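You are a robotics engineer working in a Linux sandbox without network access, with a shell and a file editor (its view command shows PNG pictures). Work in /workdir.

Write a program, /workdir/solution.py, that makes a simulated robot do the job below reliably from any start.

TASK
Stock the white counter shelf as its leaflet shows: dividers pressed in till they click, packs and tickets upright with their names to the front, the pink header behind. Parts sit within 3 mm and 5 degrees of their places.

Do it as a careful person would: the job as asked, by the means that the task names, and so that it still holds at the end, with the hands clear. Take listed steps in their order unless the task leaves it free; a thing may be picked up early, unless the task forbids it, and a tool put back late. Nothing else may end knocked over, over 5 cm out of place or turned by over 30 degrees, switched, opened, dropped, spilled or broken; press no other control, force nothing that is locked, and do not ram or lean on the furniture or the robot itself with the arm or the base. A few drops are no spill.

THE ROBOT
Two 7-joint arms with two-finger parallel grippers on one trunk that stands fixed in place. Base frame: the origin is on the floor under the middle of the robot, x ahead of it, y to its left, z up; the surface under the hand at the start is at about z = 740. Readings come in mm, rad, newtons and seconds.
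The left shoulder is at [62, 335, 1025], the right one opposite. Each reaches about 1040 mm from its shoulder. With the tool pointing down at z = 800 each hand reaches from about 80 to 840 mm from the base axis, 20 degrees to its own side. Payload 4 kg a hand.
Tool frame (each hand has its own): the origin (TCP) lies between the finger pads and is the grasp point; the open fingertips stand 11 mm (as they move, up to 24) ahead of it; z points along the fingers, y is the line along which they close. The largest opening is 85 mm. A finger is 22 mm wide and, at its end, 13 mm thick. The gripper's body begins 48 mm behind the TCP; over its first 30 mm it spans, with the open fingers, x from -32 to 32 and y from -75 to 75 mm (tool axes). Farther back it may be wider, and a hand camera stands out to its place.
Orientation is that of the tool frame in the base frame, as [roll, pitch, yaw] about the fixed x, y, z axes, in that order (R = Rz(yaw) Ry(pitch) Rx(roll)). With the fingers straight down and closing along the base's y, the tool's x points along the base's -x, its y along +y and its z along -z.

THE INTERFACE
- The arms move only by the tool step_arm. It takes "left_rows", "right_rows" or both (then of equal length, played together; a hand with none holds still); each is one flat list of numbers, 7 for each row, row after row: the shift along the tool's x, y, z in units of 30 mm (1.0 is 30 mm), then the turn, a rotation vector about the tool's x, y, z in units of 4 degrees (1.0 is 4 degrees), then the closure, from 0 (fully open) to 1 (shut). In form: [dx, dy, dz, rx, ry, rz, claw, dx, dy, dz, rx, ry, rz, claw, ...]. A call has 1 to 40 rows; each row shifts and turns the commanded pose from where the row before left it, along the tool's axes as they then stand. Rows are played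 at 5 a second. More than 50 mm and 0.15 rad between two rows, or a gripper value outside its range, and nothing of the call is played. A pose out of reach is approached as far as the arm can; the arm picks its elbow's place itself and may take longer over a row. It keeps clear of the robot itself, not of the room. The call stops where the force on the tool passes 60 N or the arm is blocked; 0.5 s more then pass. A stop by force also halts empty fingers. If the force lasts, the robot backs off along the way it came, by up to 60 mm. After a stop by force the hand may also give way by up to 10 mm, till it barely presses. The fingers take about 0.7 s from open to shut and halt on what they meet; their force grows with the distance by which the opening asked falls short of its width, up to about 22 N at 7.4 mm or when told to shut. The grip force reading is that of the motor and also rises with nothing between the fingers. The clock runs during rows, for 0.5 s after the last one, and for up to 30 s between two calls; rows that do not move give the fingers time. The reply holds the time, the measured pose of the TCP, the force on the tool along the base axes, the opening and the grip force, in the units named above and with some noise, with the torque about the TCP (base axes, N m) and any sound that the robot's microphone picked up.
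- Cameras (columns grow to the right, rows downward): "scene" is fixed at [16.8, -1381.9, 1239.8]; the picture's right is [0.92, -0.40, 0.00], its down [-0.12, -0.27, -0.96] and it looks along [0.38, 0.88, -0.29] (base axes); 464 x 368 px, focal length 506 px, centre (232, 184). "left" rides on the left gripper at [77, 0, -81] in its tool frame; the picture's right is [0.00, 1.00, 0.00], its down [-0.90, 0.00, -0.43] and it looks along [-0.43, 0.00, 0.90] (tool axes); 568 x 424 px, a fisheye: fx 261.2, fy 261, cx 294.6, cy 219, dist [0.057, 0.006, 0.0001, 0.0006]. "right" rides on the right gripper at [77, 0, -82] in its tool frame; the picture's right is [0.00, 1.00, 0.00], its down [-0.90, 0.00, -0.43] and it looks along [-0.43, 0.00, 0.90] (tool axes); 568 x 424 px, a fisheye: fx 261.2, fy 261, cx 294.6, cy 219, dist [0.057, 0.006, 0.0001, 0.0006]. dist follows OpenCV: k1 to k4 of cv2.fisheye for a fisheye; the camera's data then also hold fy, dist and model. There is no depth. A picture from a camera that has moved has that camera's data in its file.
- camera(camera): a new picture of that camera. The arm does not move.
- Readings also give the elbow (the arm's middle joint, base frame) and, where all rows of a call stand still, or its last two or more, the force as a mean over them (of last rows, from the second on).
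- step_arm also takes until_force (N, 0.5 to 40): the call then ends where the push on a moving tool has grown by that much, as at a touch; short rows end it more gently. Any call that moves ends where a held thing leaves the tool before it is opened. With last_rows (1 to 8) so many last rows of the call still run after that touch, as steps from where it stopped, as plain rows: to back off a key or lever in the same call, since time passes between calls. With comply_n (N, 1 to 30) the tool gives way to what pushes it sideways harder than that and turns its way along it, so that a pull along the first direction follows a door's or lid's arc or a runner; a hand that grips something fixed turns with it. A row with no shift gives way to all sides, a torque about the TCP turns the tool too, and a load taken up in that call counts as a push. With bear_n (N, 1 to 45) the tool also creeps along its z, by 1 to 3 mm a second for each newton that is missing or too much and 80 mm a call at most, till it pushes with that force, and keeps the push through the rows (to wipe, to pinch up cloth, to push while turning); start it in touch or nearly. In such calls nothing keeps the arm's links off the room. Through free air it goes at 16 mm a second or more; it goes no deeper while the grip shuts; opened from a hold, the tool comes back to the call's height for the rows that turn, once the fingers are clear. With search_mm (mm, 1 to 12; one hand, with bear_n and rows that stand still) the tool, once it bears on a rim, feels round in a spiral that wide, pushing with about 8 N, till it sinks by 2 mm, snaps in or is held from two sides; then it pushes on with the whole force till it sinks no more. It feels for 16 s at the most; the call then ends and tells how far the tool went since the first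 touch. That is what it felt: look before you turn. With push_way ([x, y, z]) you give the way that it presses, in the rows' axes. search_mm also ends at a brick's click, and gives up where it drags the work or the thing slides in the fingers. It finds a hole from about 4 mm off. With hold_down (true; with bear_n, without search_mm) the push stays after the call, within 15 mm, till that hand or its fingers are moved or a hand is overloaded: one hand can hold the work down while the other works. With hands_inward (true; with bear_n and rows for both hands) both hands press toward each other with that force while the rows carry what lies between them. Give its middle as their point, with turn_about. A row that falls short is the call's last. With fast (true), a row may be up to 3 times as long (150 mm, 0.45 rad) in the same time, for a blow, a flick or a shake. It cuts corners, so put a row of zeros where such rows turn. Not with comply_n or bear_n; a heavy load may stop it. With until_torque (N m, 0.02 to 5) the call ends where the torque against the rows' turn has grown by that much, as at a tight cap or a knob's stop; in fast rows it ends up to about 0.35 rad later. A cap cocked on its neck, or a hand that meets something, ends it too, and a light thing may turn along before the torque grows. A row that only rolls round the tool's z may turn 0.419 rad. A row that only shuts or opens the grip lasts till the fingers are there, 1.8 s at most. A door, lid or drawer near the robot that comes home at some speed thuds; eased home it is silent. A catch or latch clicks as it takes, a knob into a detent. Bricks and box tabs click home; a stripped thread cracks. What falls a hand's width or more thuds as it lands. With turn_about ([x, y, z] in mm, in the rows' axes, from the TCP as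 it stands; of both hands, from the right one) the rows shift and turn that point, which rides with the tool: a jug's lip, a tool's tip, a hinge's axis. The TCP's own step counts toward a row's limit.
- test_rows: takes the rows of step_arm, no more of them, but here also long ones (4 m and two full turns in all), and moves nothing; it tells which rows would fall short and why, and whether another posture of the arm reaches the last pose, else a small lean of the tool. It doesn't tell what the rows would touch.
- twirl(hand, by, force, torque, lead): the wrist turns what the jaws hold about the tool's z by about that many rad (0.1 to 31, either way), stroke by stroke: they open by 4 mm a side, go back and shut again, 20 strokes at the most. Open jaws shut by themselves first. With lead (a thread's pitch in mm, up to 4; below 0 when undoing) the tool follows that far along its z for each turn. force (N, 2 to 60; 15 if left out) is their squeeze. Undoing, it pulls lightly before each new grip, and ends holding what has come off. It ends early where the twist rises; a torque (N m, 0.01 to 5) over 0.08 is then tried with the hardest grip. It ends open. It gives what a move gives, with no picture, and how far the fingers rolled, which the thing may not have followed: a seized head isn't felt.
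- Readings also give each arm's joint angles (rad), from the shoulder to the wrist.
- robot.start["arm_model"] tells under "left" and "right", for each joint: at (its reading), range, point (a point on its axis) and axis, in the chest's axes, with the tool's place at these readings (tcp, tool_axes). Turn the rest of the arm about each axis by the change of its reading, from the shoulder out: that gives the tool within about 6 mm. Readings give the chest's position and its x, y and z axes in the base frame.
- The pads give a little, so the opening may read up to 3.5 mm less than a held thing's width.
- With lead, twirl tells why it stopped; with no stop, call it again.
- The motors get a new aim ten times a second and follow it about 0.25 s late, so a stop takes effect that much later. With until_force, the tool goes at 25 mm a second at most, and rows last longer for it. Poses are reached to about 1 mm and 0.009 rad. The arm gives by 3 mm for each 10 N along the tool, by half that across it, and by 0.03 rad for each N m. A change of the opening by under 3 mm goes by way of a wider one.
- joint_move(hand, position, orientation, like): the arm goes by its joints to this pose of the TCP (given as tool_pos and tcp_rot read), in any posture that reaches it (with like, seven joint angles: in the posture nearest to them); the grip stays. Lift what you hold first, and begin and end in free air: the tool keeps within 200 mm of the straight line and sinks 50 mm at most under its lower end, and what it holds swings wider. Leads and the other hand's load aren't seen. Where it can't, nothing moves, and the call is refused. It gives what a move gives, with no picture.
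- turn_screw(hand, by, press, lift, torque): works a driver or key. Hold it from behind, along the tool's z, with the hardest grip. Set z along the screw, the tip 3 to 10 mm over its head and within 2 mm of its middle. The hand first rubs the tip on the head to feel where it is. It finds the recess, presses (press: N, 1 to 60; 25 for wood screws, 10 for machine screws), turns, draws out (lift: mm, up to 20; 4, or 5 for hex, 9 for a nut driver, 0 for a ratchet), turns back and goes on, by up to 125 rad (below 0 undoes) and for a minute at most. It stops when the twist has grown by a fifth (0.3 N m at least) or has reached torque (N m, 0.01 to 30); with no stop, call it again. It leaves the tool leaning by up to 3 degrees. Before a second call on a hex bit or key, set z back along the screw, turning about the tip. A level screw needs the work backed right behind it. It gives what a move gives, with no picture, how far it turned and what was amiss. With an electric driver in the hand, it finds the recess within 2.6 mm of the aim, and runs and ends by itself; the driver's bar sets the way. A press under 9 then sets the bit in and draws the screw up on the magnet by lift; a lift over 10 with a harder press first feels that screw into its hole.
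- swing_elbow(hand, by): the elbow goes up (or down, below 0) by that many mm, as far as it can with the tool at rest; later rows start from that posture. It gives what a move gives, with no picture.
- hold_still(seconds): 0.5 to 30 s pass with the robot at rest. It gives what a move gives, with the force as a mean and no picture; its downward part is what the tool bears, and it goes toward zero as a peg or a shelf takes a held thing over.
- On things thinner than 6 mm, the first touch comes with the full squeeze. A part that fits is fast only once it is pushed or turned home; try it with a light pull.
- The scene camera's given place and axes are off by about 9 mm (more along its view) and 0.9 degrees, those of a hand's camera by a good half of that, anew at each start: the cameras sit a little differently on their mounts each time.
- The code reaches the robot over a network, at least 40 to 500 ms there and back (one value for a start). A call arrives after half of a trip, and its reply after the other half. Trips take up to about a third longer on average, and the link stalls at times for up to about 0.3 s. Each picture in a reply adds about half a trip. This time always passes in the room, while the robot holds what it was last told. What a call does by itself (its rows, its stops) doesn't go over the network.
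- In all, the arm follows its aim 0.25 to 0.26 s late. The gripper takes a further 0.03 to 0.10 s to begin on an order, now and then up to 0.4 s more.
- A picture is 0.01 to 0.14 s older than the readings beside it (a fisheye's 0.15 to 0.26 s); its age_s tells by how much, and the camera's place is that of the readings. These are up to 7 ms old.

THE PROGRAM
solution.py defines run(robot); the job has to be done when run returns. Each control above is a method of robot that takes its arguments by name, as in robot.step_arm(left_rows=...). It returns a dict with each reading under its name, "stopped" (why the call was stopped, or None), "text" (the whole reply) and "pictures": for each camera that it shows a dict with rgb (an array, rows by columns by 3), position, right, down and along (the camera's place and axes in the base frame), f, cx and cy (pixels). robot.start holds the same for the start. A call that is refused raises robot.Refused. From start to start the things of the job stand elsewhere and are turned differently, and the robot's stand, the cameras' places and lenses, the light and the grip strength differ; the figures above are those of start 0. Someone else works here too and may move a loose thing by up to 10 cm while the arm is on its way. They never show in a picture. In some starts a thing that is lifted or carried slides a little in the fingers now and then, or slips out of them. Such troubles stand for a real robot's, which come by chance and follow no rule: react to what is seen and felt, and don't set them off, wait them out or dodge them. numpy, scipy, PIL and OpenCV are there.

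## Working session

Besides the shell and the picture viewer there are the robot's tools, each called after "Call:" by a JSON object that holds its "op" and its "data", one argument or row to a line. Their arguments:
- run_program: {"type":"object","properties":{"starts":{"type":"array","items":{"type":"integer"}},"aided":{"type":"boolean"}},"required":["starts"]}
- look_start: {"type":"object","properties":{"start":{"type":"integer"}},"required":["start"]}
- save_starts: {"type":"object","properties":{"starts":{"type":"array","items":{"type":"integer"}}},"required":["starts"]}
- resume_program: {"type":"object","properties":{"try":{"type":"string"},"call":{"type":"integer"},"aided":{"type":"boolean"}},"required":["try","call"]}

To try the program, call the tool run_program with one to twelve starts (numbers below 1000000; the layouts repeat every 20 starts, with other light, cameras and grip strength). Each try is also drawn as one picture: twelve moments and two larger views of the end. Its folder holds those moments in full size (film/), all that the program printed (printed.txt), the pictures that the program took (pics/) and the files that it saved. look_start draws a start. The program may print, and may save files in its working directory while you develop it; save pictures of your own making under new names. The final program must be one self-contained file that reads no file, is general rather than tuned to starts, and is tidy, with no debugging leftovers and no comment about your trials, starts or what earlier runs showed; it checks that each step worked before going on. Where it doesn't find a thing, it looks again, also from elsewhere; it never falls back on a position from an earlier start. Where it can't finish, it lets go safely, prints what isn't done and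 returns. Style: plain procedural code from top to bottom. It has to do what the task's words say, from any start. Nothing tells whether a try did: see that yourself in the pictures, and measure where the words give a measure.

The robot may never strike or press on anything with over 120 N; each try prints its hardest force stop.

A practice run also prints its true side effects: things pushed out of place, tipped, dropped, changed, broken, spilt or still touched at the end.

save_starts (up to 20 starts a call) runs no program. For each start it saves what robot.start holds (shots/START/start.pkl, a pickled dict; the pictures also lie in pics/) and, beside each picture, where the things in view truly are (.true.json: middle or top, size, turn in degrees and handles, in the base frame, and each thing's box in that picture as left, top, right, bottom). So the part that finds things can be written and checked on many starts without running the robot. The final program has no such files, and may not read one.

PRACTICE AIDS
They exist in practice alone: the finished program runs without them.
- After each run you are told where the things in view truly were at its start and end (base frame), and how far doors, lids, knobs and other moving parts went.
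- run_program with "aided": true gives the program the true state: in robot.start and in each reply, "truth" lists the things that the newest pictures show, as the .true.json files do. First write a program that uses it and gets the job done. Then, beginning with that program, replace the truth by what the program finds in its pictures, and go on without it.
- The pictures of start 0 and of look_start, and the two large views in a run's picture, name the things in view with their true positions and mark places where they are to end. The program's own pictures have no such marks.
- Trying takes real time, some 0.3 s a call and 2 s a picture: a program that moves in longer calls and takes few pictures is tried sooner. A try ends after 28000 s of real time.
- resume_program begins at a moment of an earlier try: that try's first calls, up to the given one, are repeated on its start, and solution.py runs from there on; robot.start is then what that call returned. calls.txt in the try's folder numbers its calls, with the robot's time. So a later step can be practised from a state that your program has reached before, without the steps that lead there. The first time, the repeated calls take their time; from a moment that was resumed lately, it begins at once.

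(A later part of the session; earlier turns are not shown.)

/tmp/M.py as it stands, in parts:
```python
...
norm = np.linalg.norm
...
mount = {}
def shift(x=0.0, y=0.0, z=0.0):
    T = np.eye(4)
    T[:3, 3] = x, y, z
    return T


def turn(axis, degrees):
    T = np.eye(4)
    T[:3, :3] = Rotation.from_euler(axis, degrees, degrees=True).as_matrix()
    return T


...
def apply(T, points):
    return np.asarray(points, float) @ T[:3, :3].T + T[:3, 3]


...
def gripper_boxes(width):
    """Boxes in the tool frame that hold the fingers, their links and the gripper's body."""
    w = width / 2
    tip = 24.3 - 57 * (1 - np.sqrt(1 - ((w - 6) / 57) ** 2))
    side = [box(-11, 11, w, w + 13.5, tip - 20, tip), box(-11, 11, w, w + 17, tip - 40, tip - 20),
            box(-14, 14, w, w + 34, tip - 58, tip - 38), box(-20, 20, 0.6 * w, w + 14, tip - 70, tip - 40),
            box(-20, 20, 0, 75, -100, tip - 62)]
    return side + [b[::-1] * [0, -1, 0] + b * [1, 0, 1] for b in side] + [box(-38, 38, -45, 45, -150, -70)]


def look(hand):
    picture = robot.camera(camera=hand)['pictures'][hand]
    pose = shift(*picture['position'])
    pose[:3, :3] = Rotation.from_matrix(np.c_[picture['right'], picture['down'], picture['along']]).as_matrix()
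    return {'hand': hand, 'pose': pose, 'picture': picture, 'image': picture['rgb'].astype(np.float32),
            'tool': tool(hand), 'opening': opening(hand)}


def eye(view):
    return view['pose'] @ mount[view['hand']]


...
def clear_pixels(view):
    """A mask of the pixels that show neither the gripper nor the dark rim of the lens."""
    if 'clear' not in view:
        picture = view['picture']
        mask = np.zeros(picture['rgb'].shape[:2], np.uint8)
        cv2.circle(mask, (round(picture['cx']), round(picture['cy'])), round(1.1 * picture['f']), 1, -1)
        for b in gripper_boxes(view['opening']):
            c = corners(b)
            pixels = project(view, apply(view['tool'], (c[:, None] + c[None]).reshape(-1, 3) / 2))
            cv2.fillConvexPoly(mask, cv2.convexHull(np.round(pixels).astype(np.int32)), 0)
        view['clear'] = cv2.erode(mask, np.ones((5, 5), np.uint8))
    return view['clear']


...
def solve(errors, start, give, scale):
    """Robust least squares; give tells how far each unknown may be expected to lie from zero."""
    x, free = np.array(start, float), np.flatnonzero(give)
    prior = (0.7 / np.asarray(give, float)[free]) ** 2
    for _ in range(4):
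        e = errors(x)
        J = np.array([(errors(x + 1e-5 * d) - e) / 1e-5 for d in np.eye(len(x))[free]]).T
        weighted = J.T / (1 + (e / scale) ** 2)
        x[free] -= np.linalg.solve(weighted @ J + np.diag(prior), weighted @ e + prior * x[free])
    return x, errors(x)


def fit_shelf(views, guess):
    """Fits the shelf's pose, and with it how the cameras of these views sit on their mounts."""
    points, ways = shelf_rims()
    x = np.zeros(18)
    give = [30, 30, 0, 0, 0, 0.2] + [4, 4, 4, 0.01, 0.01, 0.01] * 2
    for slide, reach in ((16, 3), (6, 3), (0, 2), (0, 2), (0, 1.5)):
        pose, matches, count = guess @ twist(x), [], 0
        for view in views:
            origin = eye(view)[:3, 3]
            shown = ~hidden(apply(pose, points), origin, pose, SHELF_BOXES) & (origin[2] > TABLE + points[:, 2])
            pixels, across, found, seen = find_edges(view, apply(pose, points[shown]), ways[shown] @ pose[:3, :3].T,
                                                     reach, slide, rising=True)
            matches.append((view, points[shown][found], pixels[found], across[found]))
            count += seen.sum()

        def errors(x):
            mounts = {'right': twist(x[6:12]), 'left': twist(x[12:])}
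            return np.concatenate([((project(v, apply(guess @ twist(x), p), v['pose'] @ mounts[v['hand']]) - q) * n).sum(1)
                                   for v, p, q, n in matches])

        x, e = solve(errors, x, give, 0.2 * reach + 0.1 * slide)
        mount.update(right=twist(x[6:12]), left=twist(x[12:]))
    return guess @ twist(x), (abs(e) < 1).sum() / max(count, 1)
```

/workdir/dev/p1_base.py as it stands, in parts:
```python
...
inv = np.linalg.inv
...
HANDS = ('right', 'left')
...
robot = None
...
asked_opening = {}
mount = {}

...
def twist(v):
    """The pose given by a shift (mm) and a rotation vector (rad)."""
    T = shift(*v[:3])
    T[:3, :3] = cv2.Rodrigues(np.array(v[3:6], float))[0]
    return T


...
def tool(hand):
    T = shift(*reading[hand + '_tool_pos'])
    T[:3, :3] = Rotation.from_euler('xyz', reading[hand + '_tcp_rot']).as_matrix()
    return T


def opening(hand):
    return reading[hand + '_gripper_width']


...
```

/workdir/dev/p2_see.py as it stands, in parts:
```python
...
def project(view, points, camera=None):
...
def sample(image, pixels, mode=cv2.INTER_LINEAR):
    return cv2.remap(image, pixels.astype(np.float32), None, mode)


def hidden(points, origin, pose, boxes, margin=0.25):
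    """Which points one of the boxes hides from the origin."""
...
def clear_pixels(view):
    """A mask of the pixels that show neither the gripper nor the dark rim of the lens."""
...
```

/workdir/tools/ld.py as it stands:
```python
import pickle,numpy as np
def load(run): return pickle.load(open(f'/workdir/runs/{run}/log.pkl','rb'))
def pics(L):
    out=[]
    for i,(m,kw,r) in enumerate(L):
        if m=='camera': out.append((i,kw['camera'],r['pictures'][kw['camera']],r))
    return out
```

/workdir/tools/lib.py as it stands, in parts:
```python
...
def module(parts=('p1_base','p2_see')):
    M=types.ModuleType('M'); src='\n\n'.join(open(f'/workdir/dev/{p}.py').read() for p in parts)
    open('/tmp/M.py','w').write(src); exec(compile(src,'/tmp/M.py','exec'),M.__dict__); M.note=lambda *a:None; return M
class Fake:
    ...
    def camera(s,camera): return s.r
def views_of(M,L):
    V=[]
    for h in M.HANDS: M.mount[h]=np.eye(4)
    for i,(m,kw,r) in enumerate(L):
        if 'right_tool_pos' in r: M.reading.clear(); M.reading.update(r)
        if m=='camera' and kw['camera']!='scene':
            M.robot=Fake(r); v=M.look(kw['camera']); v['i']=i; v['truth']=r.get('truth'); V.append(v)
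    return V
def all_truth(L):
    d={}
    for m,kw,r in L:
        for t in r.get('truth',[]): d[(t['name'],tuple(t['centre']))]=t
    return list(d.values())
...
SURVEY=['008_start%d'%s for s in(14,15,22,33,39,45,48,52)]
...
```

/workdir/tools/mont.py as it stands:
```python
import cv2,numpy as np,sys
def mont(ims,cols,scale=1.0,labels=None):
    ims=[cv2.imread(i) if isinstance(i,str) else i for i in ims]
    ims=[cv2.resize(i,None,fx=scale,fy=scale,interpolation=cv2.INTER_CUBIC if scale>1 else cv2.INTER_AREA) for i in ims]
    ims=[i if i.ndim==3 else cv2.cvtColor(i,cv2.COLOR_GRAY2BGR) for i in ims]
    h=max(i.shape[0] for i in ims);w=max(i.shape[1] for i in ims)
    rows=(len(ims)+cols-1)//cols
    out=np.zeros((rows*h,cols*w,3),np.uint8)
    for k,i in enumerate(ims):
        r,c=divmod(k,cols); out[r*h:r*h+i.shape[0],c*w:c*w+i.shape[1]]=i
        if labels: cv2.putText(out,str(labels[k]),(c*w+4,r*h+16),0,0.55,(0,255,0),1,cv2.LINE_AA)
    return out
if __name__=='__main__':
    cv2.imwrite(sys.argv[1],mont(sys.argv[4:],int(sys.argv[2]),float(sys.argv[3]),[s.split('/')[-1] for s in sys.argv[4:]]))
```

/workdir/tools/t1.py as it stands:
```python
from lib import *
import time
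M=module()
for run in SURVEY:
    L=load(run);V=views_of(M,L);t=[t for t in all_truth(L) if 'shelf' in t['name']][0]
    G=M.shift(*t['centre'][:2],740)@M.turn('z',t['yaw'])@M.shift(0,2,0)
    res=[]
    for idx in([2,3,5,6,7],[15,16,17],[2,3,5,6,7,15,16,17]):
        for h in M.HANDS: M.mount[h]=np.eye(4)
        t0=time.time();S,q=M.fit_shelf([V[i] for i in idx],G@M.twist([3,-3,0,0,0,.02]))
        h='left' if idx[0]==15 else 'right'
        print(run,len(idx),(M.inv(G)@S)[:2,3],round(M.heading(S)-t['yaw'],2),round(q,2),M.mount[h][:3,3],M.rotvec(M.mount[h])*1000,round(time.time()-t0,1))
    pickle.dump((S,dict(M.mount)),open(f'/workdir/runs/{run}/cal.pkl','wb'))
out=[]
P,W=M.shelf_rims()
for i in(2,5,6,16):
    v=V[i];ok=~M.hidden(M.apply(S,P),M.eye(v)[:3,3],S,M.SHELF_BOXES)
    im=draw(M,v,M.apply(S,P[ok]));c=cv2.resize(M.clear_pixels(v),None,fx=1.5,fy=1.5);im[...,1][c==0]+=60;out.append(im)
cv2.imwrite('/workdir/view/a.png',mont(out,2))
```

View /workdir/view/a.png

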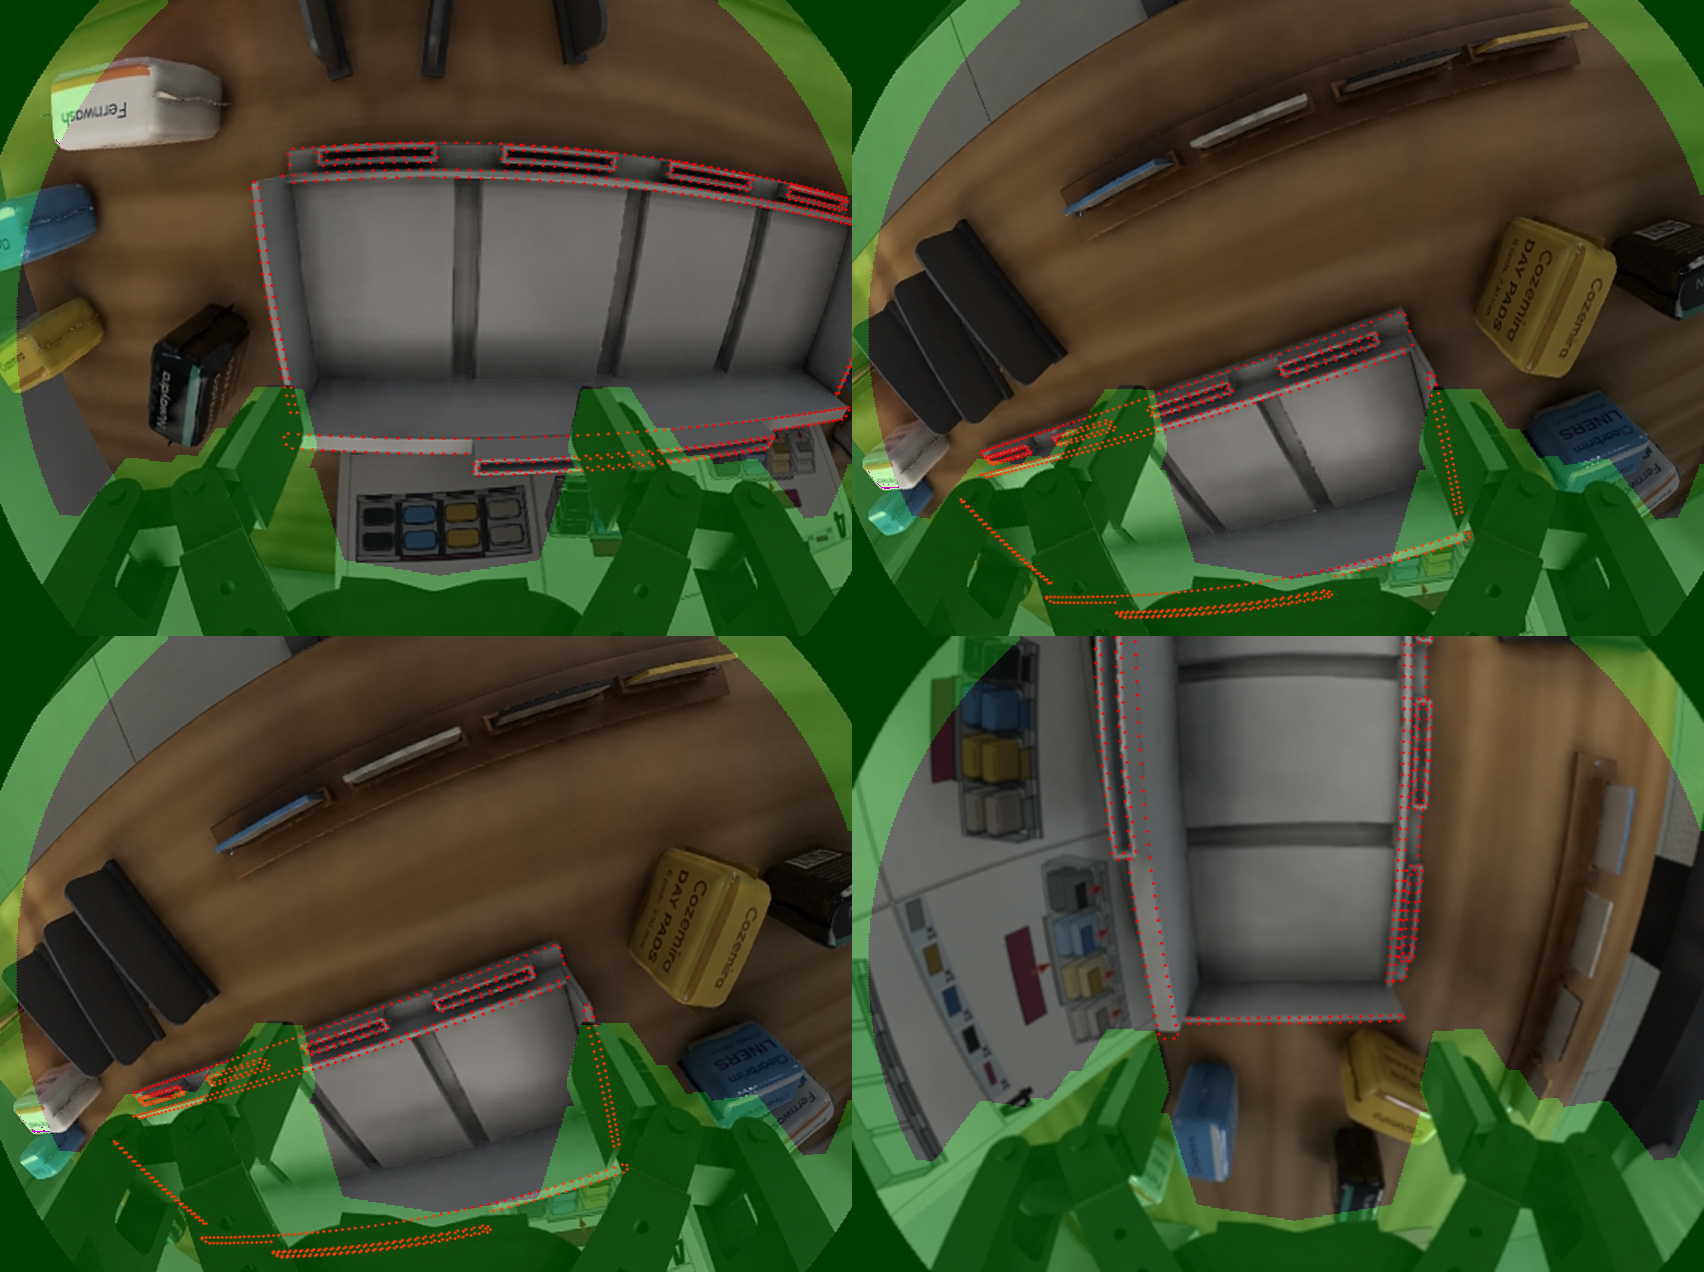

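```bash
cd /workdir/tools; cat > t2.py <<'E'
from lib import *
M=module()
def feats(rgb):
    l=np.log(cv2.GaussianBlur(rgb.astype(np.float32),(0,0),0.7)+6)
    return np.dstack([l[...,0]-l[...,1],l[...,1]-l[...,2],l.mean(2)])
D={};rng=np.random.default_rng(0)
for run in SURVEY:
    L=load(run);V=views_of(M,L);T=all_truth(L);S,m=pickle.load(open(f'/workdir/runs/{run}/cal.pkl','rb'));M.mount['right']=m['right']
    ws=[]
    for v in V:
        f=feats(v['picture']['rgb']);c=M.clear_pixels(v)>0
        w=c&(abs(f[...,0]-.3)<.2)&(abs(f[...,1]-.45)<.25);wood=np.median(f[w],0);ws.append(np.r_[wood,w.sum()/c.sum()])
        f=f-wood
        D.setdefault('wood',[]).append(f[w][rng.integers(0,w.sum(),200)])
        if v['hand']!='right': continue
        o=M.eye(v)[:3,3]
        for t in T:
            P=M.shift(*t['centre'])@M.turn('z',t['yaw']);s=np.array(t['size'],float)
            if 'shelf' in t['name']: p=M.apply(S,rng.uniform([-190,-60,24],[190,60,24],(150,3)))
            else:
                s=s*.7
                if 'div' in t['name']: s[0]=0
                p=M.apply(P,rng.uniform(-.5,.5,(150,3))*s)
                d=o-P[:3,3];d/=np.linalg.norm(d)
                if 'pack' not in t['name'] and abs(d@P[:3,s.argmin()])<.3: continue
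            ok=~M.hidden(p,o,S,M.SHELF_BOXES)
            for u in T:
                if u is not t and 'shelf' not in u['name']: ok&=~M.hidden(p,o,M.shift(*u['centre'])@M.turn('z',u['yaw']),[np.array([-np.array(u['size'])/2-3,np.array(u['size'])/2+3])])
            px=M.project(v,p)[:,None];ok&=M.sample(M.clear_pixels(v),px,cv2.INTER_NEAREST)[:,0]>0
            if np.linalg.norm(o-P[:3,3])<420: D.setdefault(t['name'],[]).append(M.sample(f,px)[:,0][ok])
    ws=np.array(ws);print(run,'R',ws[1:13].mean(0),ws[1:13].std(0),'L',ws[13:].mean(0),ws[13:].std(0))
out=[]
for k in sorted(D):
    a=np.concatenate(D[k]);print(k,len(a),np.percentile(a,[5,25,50,75,95],axis=0).T.round(2).tolist())
    for (i,j,r) in((0,1,[[-1.2,1.2],[-1.2,1.2]]),(1,2,[[-1.2,1.2],[-2,1.5]])):
        H=np.histogram2d(a[:,i],a[:,j],120,r)[0].T[::-1];im=cv2.applyColorMap((np.log1p(H)/np.log1p(H.max())*255).astype(np.uint8),cv2.COLORMAP_INFERNO);im=cv2.resize(im,None,fx=2.3,fy=2.3,interpolation=0);im[138 if j==1 else 118,:]=90;im[:,138]=90;im[0]=255;im[:,0]=255;cv2.putText(im,k,(3,14),0,.5,(0,255,0));out.append(im)
cv2.imwrite('/workdir/view/a.png',mont(out,6))
E
python t2.py
```

```text
008_start14 R [0.228 0.34  4.48  0.444] [0.005 0.006 0.086 0.119] L [0.233 0.375 4.399 0.51 ] [0.002 0.006 0.037 0.132]
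008_start15 R [0.164 0.327 4.642 0.43 ] [0.005 0.006 0.121 0.095] L [0.187 0.365 4.489 0.508] [0.003 0.007 0.04  0.124]
008_start22 R [0.185 0.362 4.516 0.456] [0.002 0.008 0.037 0.1  ] L [0.28  0.383 4.63  0.545] [0.002 0.006 0.032 0.128]
008_start33 R [0.205 0.299 4.453 0.427] [0.006 0.007 0.086 0.115] L [0.198 0.255 4.591 0.467] [0.007 0.008 0.099 0.121]
008_start39 R [0.24  0.368 4.716 0.497] [0.004 0.014 0.082 0.101] L [0.261 0.388 4.581 0.56 ] [0.003 0.007 0.055 0.097]
008_start45 R [0.213 0.431 4.739 0.441] [0.004 0.009 0.1   0.109] L [0.224 0.431 4.679 0.513] [0.005 0.013 0.142 0.123]
008_start48 R [0.244 0.454 4.745 0.467] [0.003 0.01  0.071 0.123] L [0.263 0.432 4.654 0.537] [0.006 0.017 0.058 0.129]
008_start52 R [0.276 0.413 4.104 0.542] [0.003 0.006 0.071 0.11 ] L [0.203 0.355 4.247 0.5  ] [0.033 0.026 0.069 0.127]
black lane ticket 910 [[-0.2, -0.19, -0.17, -0.14, 0.12], [-0.35, -0.31, -0.28, -0.22, 0.04], [-0.85, -0.29, 0.01, 0.25, 0.61]]
black travel pack 8201 [[-0.75, -0.3, -0.24, -0.11, 0.0], [-0.42, -0.37, -0.32, -0.18, 0.02], [-1.55, -1.21, -0.96, -0.59, 0.2]]
blue lane ticket 1771 [[-0.2, -0.2, -0.19, -0.16, 0.06], [-0.36, -0.33, -0.31, -0.28, -0.0], [-0.47, 0.03, 0.21, 0.4, 0.62]]
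blue travel pack 7832 [[-0.81, -0.74, -0.68, -0.6, -0.33], [-0.72, -0.67, -0.64, -0.6, -0.45], [-0.44, -0.15, 0.11, 0.37, 0.66]]
counter shelf 8253 [[-0.26, -0.25, -0.24, -0.24, -0.23], [-0.41, -0.39, -0.38, -0.37, -0.36], [-0.37, 0.12, 0.42, 0.58, 0.76]]
lane divider 8472 [[-0.24, -0.21, -0.19, -0.16, -0.12], [-0.38, -0.34, -0.31, -0.28, -0.24], [-1.09, -0.88, -0.75, -0.63, -0.45]]
pink header board 1373 [[0.05, 0.26, 0.48, 0.7, 0.76], [-0.76, -0.69, -0.58, -0.48, -0.36], [-0.45, -0.1, 0.12, 0.35, 0.64]]
white lane ticket 900 [[-0.2, -0.19, -0.18, -0.17, 0.08], [-0.36, -0.31, -0.3, -0.27, 0.01], [-0.65, -0.04, 0.13, 0.29, 0.51]]
white travel pack 7754 [[-0.26, -0.24, -0.22, -0.17, 0.12], [-0.42, -0.35, -0.33, -0.3, -0.08], [-0.01, 0.25, 0.49, 0.72, 0.89]]
wood 30400 [[-0.05, -0.02, 0.0, 0.02, 0.07], [-0.09, -0.03, 0.0, 0.03, 0.09], [-0.61, -0.18, 0.0, 0.13, 0.28]]Traceback (most recent call last):
  File "/workdir/tools/t2.py", line 34, in <module>
    a=np.concatenate(D[k]);print(k,len(a),np.percentile(a,[5,25,50,75,95],axis=0).T.round(2).tolist())
                                          ~~~~~~~~~~~~~^^^^^^^^^^^^^^^^^^^^^^^^^^
    return _quantile_unchecked(
        a, q, axis, out, overwrite_input, method, keepdims, weights)
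    return _ureduce(a,
                    func=_quantile_ureduce_func,
    ...<5 lines>...
                    overwrite_input=overwrite_input,
                    method=method)
    r = func(a, **kwargs)
    result = _quantile(arr,
                       quantiles=q,
    ...<2 lines>...
                       out=out,
                       weights=wgt)
    slices_having_nans = np.isnan(arr[-1, ...])
                                  ~~~^^^^^^^^^
IndexError: index -1 is out of bounds for axis 0 with size 0
```

View /workdir/view/a.png

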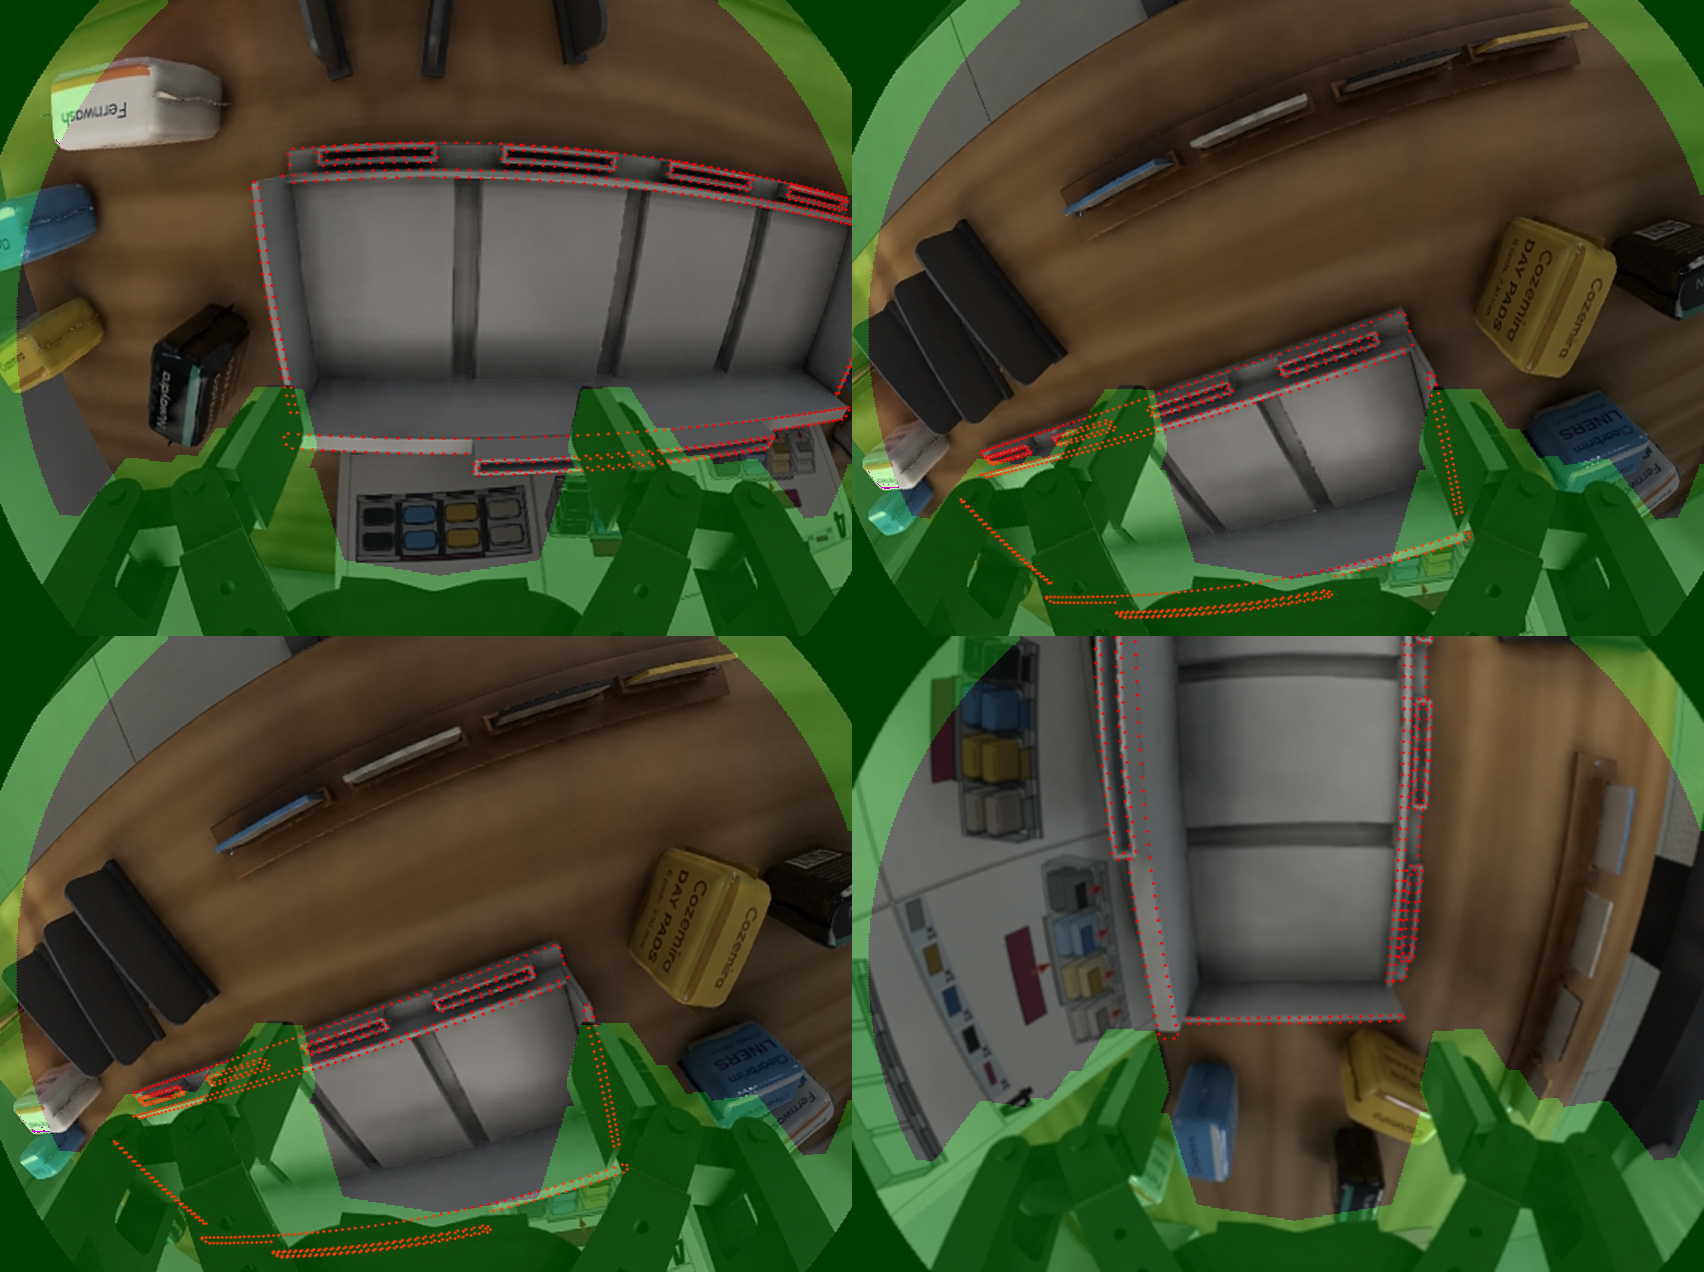

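```bash
cd /workdir/tools; sed -i "s/    a=np.concatenate(D\[k\]);print/    a=np.concatenate(D[k])\n    if len(a)==0: continue\n    print/" t2.py; python t2.py | tail -2
```

```text
wood 30400 [[-0.05, -0.02, 0.0, 0.02, 0.07], [-0.09, -0.03, 0.0, 0.03, 0.09], [-0.61, -0.18, 0.0, 0.13, 0.28]]
yellow travel pack 9075 [[-0.15, -0.1, -0.08, -0.05, -0.0], [0.1, 0.34, 0.4, 0.45, 0.51], [-0.31, -0.08, 0.14, 0.37, 0.56]]
```

View /workdir/view/a.png

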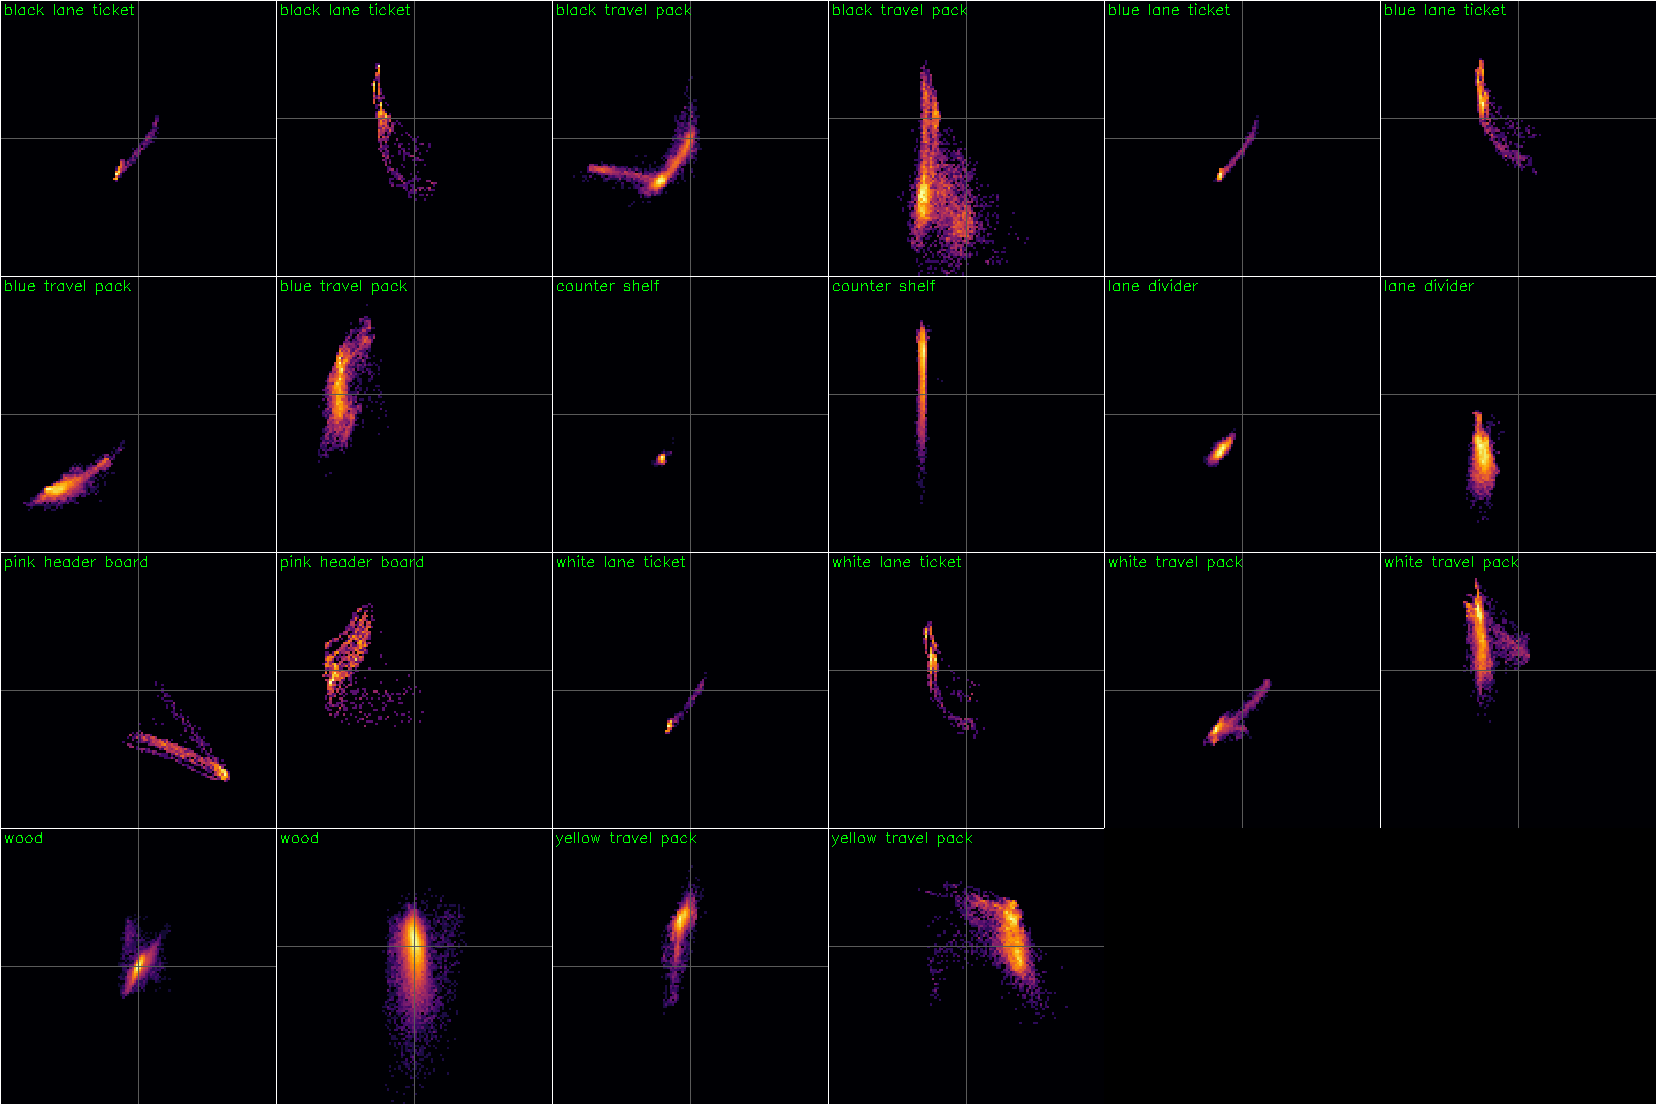

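```bash
cd /workdir; cat > dev/p2_see.py <<'E'
# Shapes. A box is its lowest and its highest corner. The shelf's frame lies on the table under the
# middle of its lanes, a part's frame in its middle; x is the width, y points to the back, z up.

TABLE = 740.0
LANES = {'white': -144.0, 'yellow': -48.0, 'blue': 48.0, 'black': 144.0}
CORNERS = np.array([[x, y, z] for x in (0, 1) for y in (0, 1) for z in (0, 1)])


def box(x0, x1, y0, y1, z0, z1):
    return np.array([[x0, y0, z0], [x1, y1, z1]], float)


def centred(*size):
    return np.outer([-0.5, 0.5], size)


def grown(b, by):
    return b + np.outer([-1, 1], np.ones(3) * by)


def corners(b):
    return b[0] + CORNERS * (b[1] - b[0])


def lattice(b, step):
    """Points that fill a box up to its faces."""
    axes = [np.linspace(low, high, int(np.ceil((high - low) / step)) + 1) for low, high in b.T]
    return np.stack(np.meshgrid(*axes), -1).reshape(-1, 3)


def frame_of(b, step):
    """Points along a box's twelve edges."""
    points = lattice(b, step)
    return points[(np.isclose(points, b[0]) | np.isclose(points, b[1])).sum(1) >= 2]


def pillow(size, power=(4.0, 7.0)):
    """Points on a box with bulging faces and round edges."""
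    p = lattice(centred(2, 2, 2), 0.2)
    p = p[abs(p).max(1) > 0.99]
    radius = norm(np.c_[norm(p[:, :2], power[0], axis=1), p[:, 2]], power[1], axis=1)
    return p / radius[:, None] * size / 2


def blade():
    arc = np.radians(np.arange(0, 91, 18))
    side = np.r_[[[61.5, -18]], np.c_[49.5 + 12 * np.cos(arc), 14 + 12 * np.sin(arc)]]
    return np.array([[x, sign * y, z] for x in (-1.5, 1.5) for sign in (-1, 1) for y, z in side])


SHELF_WALLS = [box(-196, 196, -80.5, 73.5, 0, 10), box(-196, 196, -66.5, -62.5, 0, 28),
               box(-196, -192, -66.5, 62.5, 0, 60), box(192, 196, -66.5, 62.5, 0, 60),
               box(-196, 196, 62.5, 73.5, 0, 75), box(-93.7, 93.7, 62.5, 73.5, 0, 91)]
SHELF_WALLS += [box(u - 31.4, u + 31.4, -79.9, -70.1, 0, 22) for u in LANES.values()]
SHELF_SLOTS = [box(-91.2, 91.2, 64.8, 71.2, 75, 91)]
SHELF_SLOTS += [box(u - 28.8, u + 28.8, -77.3, -72.7, 11, 22) for u in LANES.values()]
SHELF_BOXES = SHELF_WALLS + [box(-192, 192, -62.5, 62.5, 0, 24)]

SIZE = {'divider': (12, 123, 52), 'pack': (77, 44, 71.5), 'ticket': (56, 3, 36), 'header': (180, 4, 62)}
PIECES = {'divider': [blade(), corners(box(-6, 6, -61.5, 61.5, -26, -18))],
          'pack': [pillow(SIZE['pack'])],
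          'ticket': [corners(centred(*SIZE['ticket']))],
          'header': [corners(centred(*SIZE['header']))],
          'shelf': [np.concatenate([corners(b) for b in SHELF_WALLS])]}
BOXES = {kind: [np.array([p.min(0), p.max(0)]) for p in pieces] for kind, pieces in PIECES.items()}
BOXES['shelf'] = SHELF_BOXES


def gripper_boxes(width):
    """Boxes in the tool frame that hold the fingers, their links and the gripper's body."""
    w = width / 2
    tip = 24.3 - 57 * (1 - np.sqrt(1 - ((w - 6) / 57) ** 2))
    side = [box(-11, 11, w, w + 13, tip - 20, tip), box(-11, 11, w, w + 16, tip - 40, tip - 20),
            box(-14, 14, w, w + 32, tip - 58, tip - 40), box(-20, 20, 0.6 * w, w + 10, tip - 75, tip - 45),
            box(-20, 20, 12, 72, -100, tip - 66)]
    return side + [b[::-1] * [0, -1, 0] + b * [1, 0, 1] for b in side] + [box(-38, 38, -45, 45, -150, -76)]


# Pictures. Colours are told apart by log(R/G), log(G/B) and log brightness, all taken against the
# table's wood; each shade has a middle and a spread.

SHADES = [('wood', (0, 0, 0), (0.06, 0.08, 0.45)), ('wood', (0.12, 0.1, -0.6), (0.06, 0.1, 0.4)),
          ('white', (-0.22, -0.35, 0.4), (0.08, 0.08, 0.4)),
          ('black', (-0.2, -0.32, -0.9), (0.1, 0.12, 0.35)), ('black', (-0.05, -0.05, -1.5), (0.12, 0.2, 0.25)),
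          ('blue', (-0.66, -0.63, 0.15), (0.14, 0.09, 0.5)), ('yellow', (-0.08, 0.38, 0.15), (0.06, 0.14, 0.5)),
          ('pink', (0.55, -0.62, 0.1), (0.22, 0.13, 0.5)), ('teal', (-0.7, -0.28, -0.1), (0.2, 0.07, 0.5)),
          ('orange', (0.22, 0.08, 0.4), (0.08, 0.12, 0.3))]


def look(hand):
    picture = robot.camera(camera=hand)['pictures'][hand]
    pose = shift(*picture['position'])
    pose[:3, :3] = Rotation.from_matrix(np.c_[picture['right'], picture['down'], picture['along']]).as_matrix()
    view = {'hand': hand, 'pose': pose, 'picture': picture, 'tool': tool(hand), 'opening': opening(hand)}
    r, g, b = np.log(cv2.GaussianBlur(picture['rgb'].astype(np.float32), (0, 0), 0.6) + 6).transpose(2, 0, 1)
    tone = np.dstack([r - g, g - b, (r + g + b) / 3])
    if hand not in wood_tone:
        wood_tone[hand] = np.median(tone[(abs(r - g - 0.28) < 0.2) & (abs(g - b - 0.42) < 0.24)], 0)
    view['tone'] = tone - wood_tone[hand]
    return view


def share(view, colours):
    """For each pixel, how likely it is to be of one of these colours."""
    if 'shades' not in view:
        odds = [(1 + (((view['tone'] - np.float32(middle)) / np.float32(spread)) ** 2).sum(2) / 6) ** -5
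                for _, middle, spread in SHADES]
        view['shades'] = (255 * np.array(odds) / sum(odds)).astype(np.uint8)
    return view['shades'][[name in colours for name, _, _ in SHADES]].sum(0, np.float32) / 255


def eye(view):
    return view['pose'] @ mount[view['hand']]


def project(view, points, camera=None):
    picture = view['picture']
    p = apply(inv(eye(view) if camera is None else camera), points)
    r = np.hypot(p[..., 0], p[..., 1]) + 1e-9
    angle = np.arctan2(r, p[..., 2])
    scale = angle * np.polyval([*picture['dist'][::-1], 1], angle ** 2) / r
    return p[..., :2] * scale[..., None] * [picture['f'], picture['fy']] + [picture['cx'] - 0.5, picture['cy'] - 0.5]


def sample(image, pixels, mode=cv2.INTER_LINEAR):
    return cv2.remap(image, pixels.astype(np.float32), None, mode)


def crosses(points, origins, boxes):
    """Which of the segments from the points to the origins pass through a box."""
    way = origins - points + 1e-9
    hit = np.zeros(way.shape[:-1], bool)
    for low, high in boxes:
        a, b = (low - points) / way, (high - points) / way
        enter, leave = np.minimum(a, b).max(-1), np.maximum(a, b).min(-1)
        hit |= (leave > np.maximum(enter, 0)) & (enter < 1)
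    return hit


def hidden(points, origin, pose, boxes, margin):
    return crosses(apply(inv(pose), points), apply(inv(pose), origin), [grown(b, margin) for b in boxes])


def cover(mask, view, pose, boxes):
    """Clears the pixels of the mask in which these boxes appear."""
    for b in boxes:
        pixels = project(view, apply(pose, frame_of(b, 25)))
        cv2.fillConvexPoly(mask, cv2.convexHull(np.round(pixels).astype(np.int32)), 0)


def clear_pixels(view):
    """A mask of the pixels that show neither the gripper nor the dark rim of the lens."""
    if 'clear' not in view:
        picture = view['picture']
        mask = np.zeros(picture['rgb'].shape[:2], np.uint8)
        cv2.circle(mask, (round(picture['cx']), round(picture['cy'])), round(1.12 * picture['f']), 1, -1)
        cover(mask, view, view['tool'], gripper_boxes(view['opening']))
        view['clear'] = cv2.erode(mask, np.ones((3, 3), np.uint8), borderValue=0)
    return view['clear']


# Fitting shapes to the edges in pictures.

def along_ring(ring, step):
    """Points along a closed chain of corners, each with the chain's direction there."""
    ways = np.roll(ring, -1, 0) - ring
    lengths = norm(ways, axis=1) + 1e-9
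    ends = np.cumsum(lengths)
    s = np.arange(step / 2, ends[-1], step)
    k = np.searchsorted(ends, s)
    ways = ways[k] / lengths[k, None]
    return ring[k] + (s - ends[k] + lengths[k])[:, None] * ways, ways


def outline(piece, origin, step):
    """The outline of a convex piece as seen from the origin, with the piece to its left."""
    rays = piece - origin
    ahead = (rays / norm(rays, axis=1, keepdims=True)).mean(0)
    first = np.cross(ahead, np.eye(3)[abs(ahead).argmin()])
    flat = rays @ np.c_[first, np.cross(ahead, first)] / (rays @ ahead).clip(1e-3)[:, None]
    return along_ring(piece[cv2.convexHull(flat.astype(np.float32), clockwise=True, returnPoints=False)[:, 0]], step)


def shelf_rims():
    """Points on the shelf's upper edges, with the bright top face to their left."""
    walls = [along_ring(corners(b)[[1, 5, 7, 3]], 5) for b in SHELF_WALLS]
    points, ways = (np.concatenate(a) for a in zip(*walls))
    beside = points + np.cross(ways, [0, 0, 1]) - [0, 0, 0.5]
    free = ~crosses(beside, beside + 0.01, SHELF_BOXES)
    slots = [along_ring(corners(b)[[3, 7, 5, 1]], 5) for b in SHELF_SLOTS]
    return tuple(np.concatenate(a) for a in zip((points[free], ways[free]), *slots))


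def find_edges(view, image, pose, points, ways, reach):
    """Looks across each predicted edge point for the picture's edge; in a one-channel image, for a rising one.

    Gives the points for which one was found, their edge pixels, the directions across them, and how
    many points were in view."""
    pixels = project(view, apply(pose, points))
    along = project(view, apply(pose, points + ways)) - pixels
    along /= norm(along, axis=1, keepdims=True) + 1e-9
    across = along[:, ::-1] * [1, -1]
    steps = np.arange(-4 * reach - 2, 4 * reach + 3) / 4
    lines = pixels[:, None] + steps[:, None] * across[:, None]
    if not len(lines):
        return points, pixels, across, 0
    values = sum(sample(image, lines + k * along[:, None], cv2.INTER_CUBIC) for k in (-1, 0, 1)) / 3
    change = values[:, 4:] - values[:, :-4]
    strength = change if image.ndim == 2 else norm(change, axis=2) / np.sqrt(3)
    k = strength[:, 1:-1].argmax(1) + 1
    before, peak, after = (strength[np.arange(len(k)), k + i] for i in (-1, 0, 1))
    offset = steps[k + 2] + 0.125 * (before - after) / (before - 2 * peak + after - 1e-9)
    seen = sample(clear_pixels(view), lines, cv2.INTER_NEAREST).all(1)
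    found = seen & (peak > 4) & (peak > before) & (peak >= after)
    return points[found], (pixels + offset[:, None] * across)[found], across[found], seen.sum()


def solve(errors, start, give, scale):
    """Robust least squares; give tells how far each unknown may be expected to lie from zero."""
    x, free = np.array(start, float), np.flatnonzero(give)
    prior = (0.7 / np.asarray(give, float)[free]) ** 2
    for _ in range(4):
        e = errors(x)
        J = np.array([(errors(x + 1e-5 * d) - e) / 1e-5 for d in np.eye(len(x))[free]]).T
        weighted = J.T / (1 + (e / scale) ** 2)
        x[free] -= np.linalg.solve(weighted @ J + np.diag(prior), weighted @ e + prior * x[free])
    return x, errors(x)


def edge_errors(matches, pose, mounts):
    return np.concatenate([((project(view, apply(pose, points), view['pose'] @ mounts[view['hand']]) - pixels)
                            * across).sum(1) for view, points, pixels, across, _ in matches])


def fit_shelf(views, guess):
    """Fits the shelf's pose, and with it how the cameras of these views sit on their mounts.

    The outline against the wood gives the rough fit, the rims the fine one."""
    x = np.zeros(18)
    give = [30, 30, 0, 0, 0, 0.2] + [3, 3, 5, 0.007, 0.007, 0.007] * 2
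    for rough, reach in ((True, 20), (True, 10), (True, 5), (False, 3), (False, 3), (False, 2), (False, 1.5)):
        pose, matches = guess @ twist(x), []
        for view in views:
            origin = apply(inv(pose), eye(view)[:3, 3])
            if rough:
                points, ways = outline(PIECES['shelf'][0], origin, 4)
                shown = crosses(points, points + 0.01, [grown(b, 0.5) for b in SHELF_BOXES])
                image = 100 * share(view, ('white', 'black'))
            else:
                points, ways = shelf_rims()
                shown = ~crosses(points, origin, [grown(b, -0.25) for b in SHELF_BOXES])
                image = view['picture']['rgb'][..., 2].astype(np.float32)
            matches.append((view, *find_edges(view, image, pose, points[shown], ways[shown], reach)))
        x, e = solve(lambda x: edge_errors(matches, guess @ twist(x), dict(zip(HANDS, map(twist, (x[6:], x[12:]))))),
                     x, give, 0.25 * reach)
        mount.update(zip(HANDS, map(twist, (x[6:], x[12:]))))
    return guess @ twist(x), (abs(e) < 1).sum() / max(1, sum(match[-1] for match in matches))
E
sed -i 's/^mount = {}$/mount = {}\nwood_tone = {}/' dev/p1_base.py
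sed -i 's/    for h in M.HANDS: M.mount\[h\]=np.eye(4)/    M.wood_tone.clear()\n    for h in M.HANDS: M.mount[h]=np.eye(4)/' tools/lib.py
cd tools; python - <<'E'
s=open('t1.py').read()
s=s.replace("M.SHELF_BOXES)","M.SHELF_BOXES,-.25)").replace("for i in(2,5,6,16):","for i in(2,16):")
s=s.replace("cv2.imwrite(","""COL=np.array([(40,90,140),(30,60,100),(255,255,255),(30,30,30),(70,70,70),(255,120,0),(0,230,255),(180,0,255),(160,200,0),(0,110,255)],float)
for i in(1,13,4,10):
    v=V[i];M.share(v,());out.append(cv2.resize((v['shades'].transpose(1,2,0)@COL/255).astype(np.uint8),None,fx=1.5,fy=1.5))
cv2.imwrite(""").replace("for run in SURVEY:","for run in SURVEY[::-1]:")
open('t1.py','w').write(s)
E
python t1.py
```

```text
008_start52 5 [0.378 0.816] 0.08 0.84 [0.446 4.783 1.254] [-0.312  4.798 -3.386] 1.3
008_start52 3 [ 1.422 -0.382] -0.37 0.86 [-0.208 -3.271 -7.157] [-2.141 -4.175 13.548] 0.7
008_start52 8 [1.131 0.803] 0.11 0.85 [-0.273  4.432  1.211] [-2.034  4.897 -3.755] 0.8
008_start48 5 [1.038 1.143] 0.32 0.86 [ 1.753  1.057 -0.382] [-0.996 -2.939  7.112] 1.1
008_start48 3 [-1.817  1.268] 0.07 0.58 [ -4.897  -0.762 -12.735] [7.389 7.115 9.146] 0.7
008_start48 8 [1.011 1.11 ] 0.35 0.77 [ 1.717  1.115 -0.352] [-0.723 -2.714  6.766] 0.8
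008_start45 5 [0.352 0.91 ] -0.43 0.94 [2.177 4.503 0.892] [ 4.765  2.753 -2.89 ] 1.1
008_start45 3 [-0.462  0.257] -0.24 0.92 [-4.89   6.032 -7.53 ] [ 4.762 -1.415 -7.522] 0.7
008_start45 8 [0.248 0.84 ] -0.34 0.89 [2.092 4.446 0.913] [ 4.636  3.142 -3.651] 0.9
008_start39 5 [0.725 0.777] 0.28 0.77 [ -2.155  -0.552 -12.095] [2.494 0.641 3.149] 1.1
008_start39 3 [ 0.581 -1.474] 0.28 0.95 [ 4.335  6.1   -1.138] [ 5.184 -5.098 -2.842] 0.7
008_start39 8 [ 0.624 -1.492] 0.26 0.83 [ -2.739  -2.392 -12.982] [3.336 1.009 3.64 ] 0.8
008_start33 5 [0.388 1.108] -0.62 0.56 [ 6.886  0.99  -7.728] [-2.615 -0.798  4.684] 1.1
008_start33 3 [-6.154 -1.206] -0.93 0.64 [-9.111 -2.856 -1.04 ] [4.421 0.673 4.926] 0.7
008_start33 8 [ 0.246 -0.278] -0.4 0.81 [ 3.181 -1.944 -0.185] [ 5.679 -0.13   1.05 ] 0.8
008_start22 5 [0.617 0.73 ] 0.36 0.94 [ 2.566  0.267 -8.731] [-0.344  2.332 -6.106] 1.1
008_start22 3 [ 0.451 -0.502] 0.35 0.87 [ 2.232 -1.604  3.283] [-2.537  0.775  5.273] 0.7
008_start22 8 [0.562 0.678] 0.43 0.8 [ 2.513  0.162 -8.759] [-0.732  2.649 -6.689] 0.8
008_start15 5 [0.069 0.762] 0.24 0.91 [ 0.571  3.2   -5.393] [ 6.72  -0.41  -8.904] 1.1
008_start15 3 [ 1.604 -0.394] 0.22 0.89 [-2.147  5.104 -7.756] [-8.344  0.366  2.508] 0.7
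008_start15 8 [0.204 0.659] 0.33 0.83 [ 0.313  3.234 -5.324] [ 6.908  0.474 -9.773] 0.9
008_start14 5 [1.786 4.291] 0.18 0.45 [  2.43    4.168 -12.056] [-1.864 -4.144 -0.775] 1.1
008_start14 3 [ 4.95  -5.629] -0.01 0.6 [-4.494 -1.659 -4.045] [-4.205 18.921 11.868] 0.7
008_start14 8 [0.872 2.602] 0.17 0.54 [  1.481   2.385 -12.841] [-3.084 -6.949 -1.626] 0.8
```

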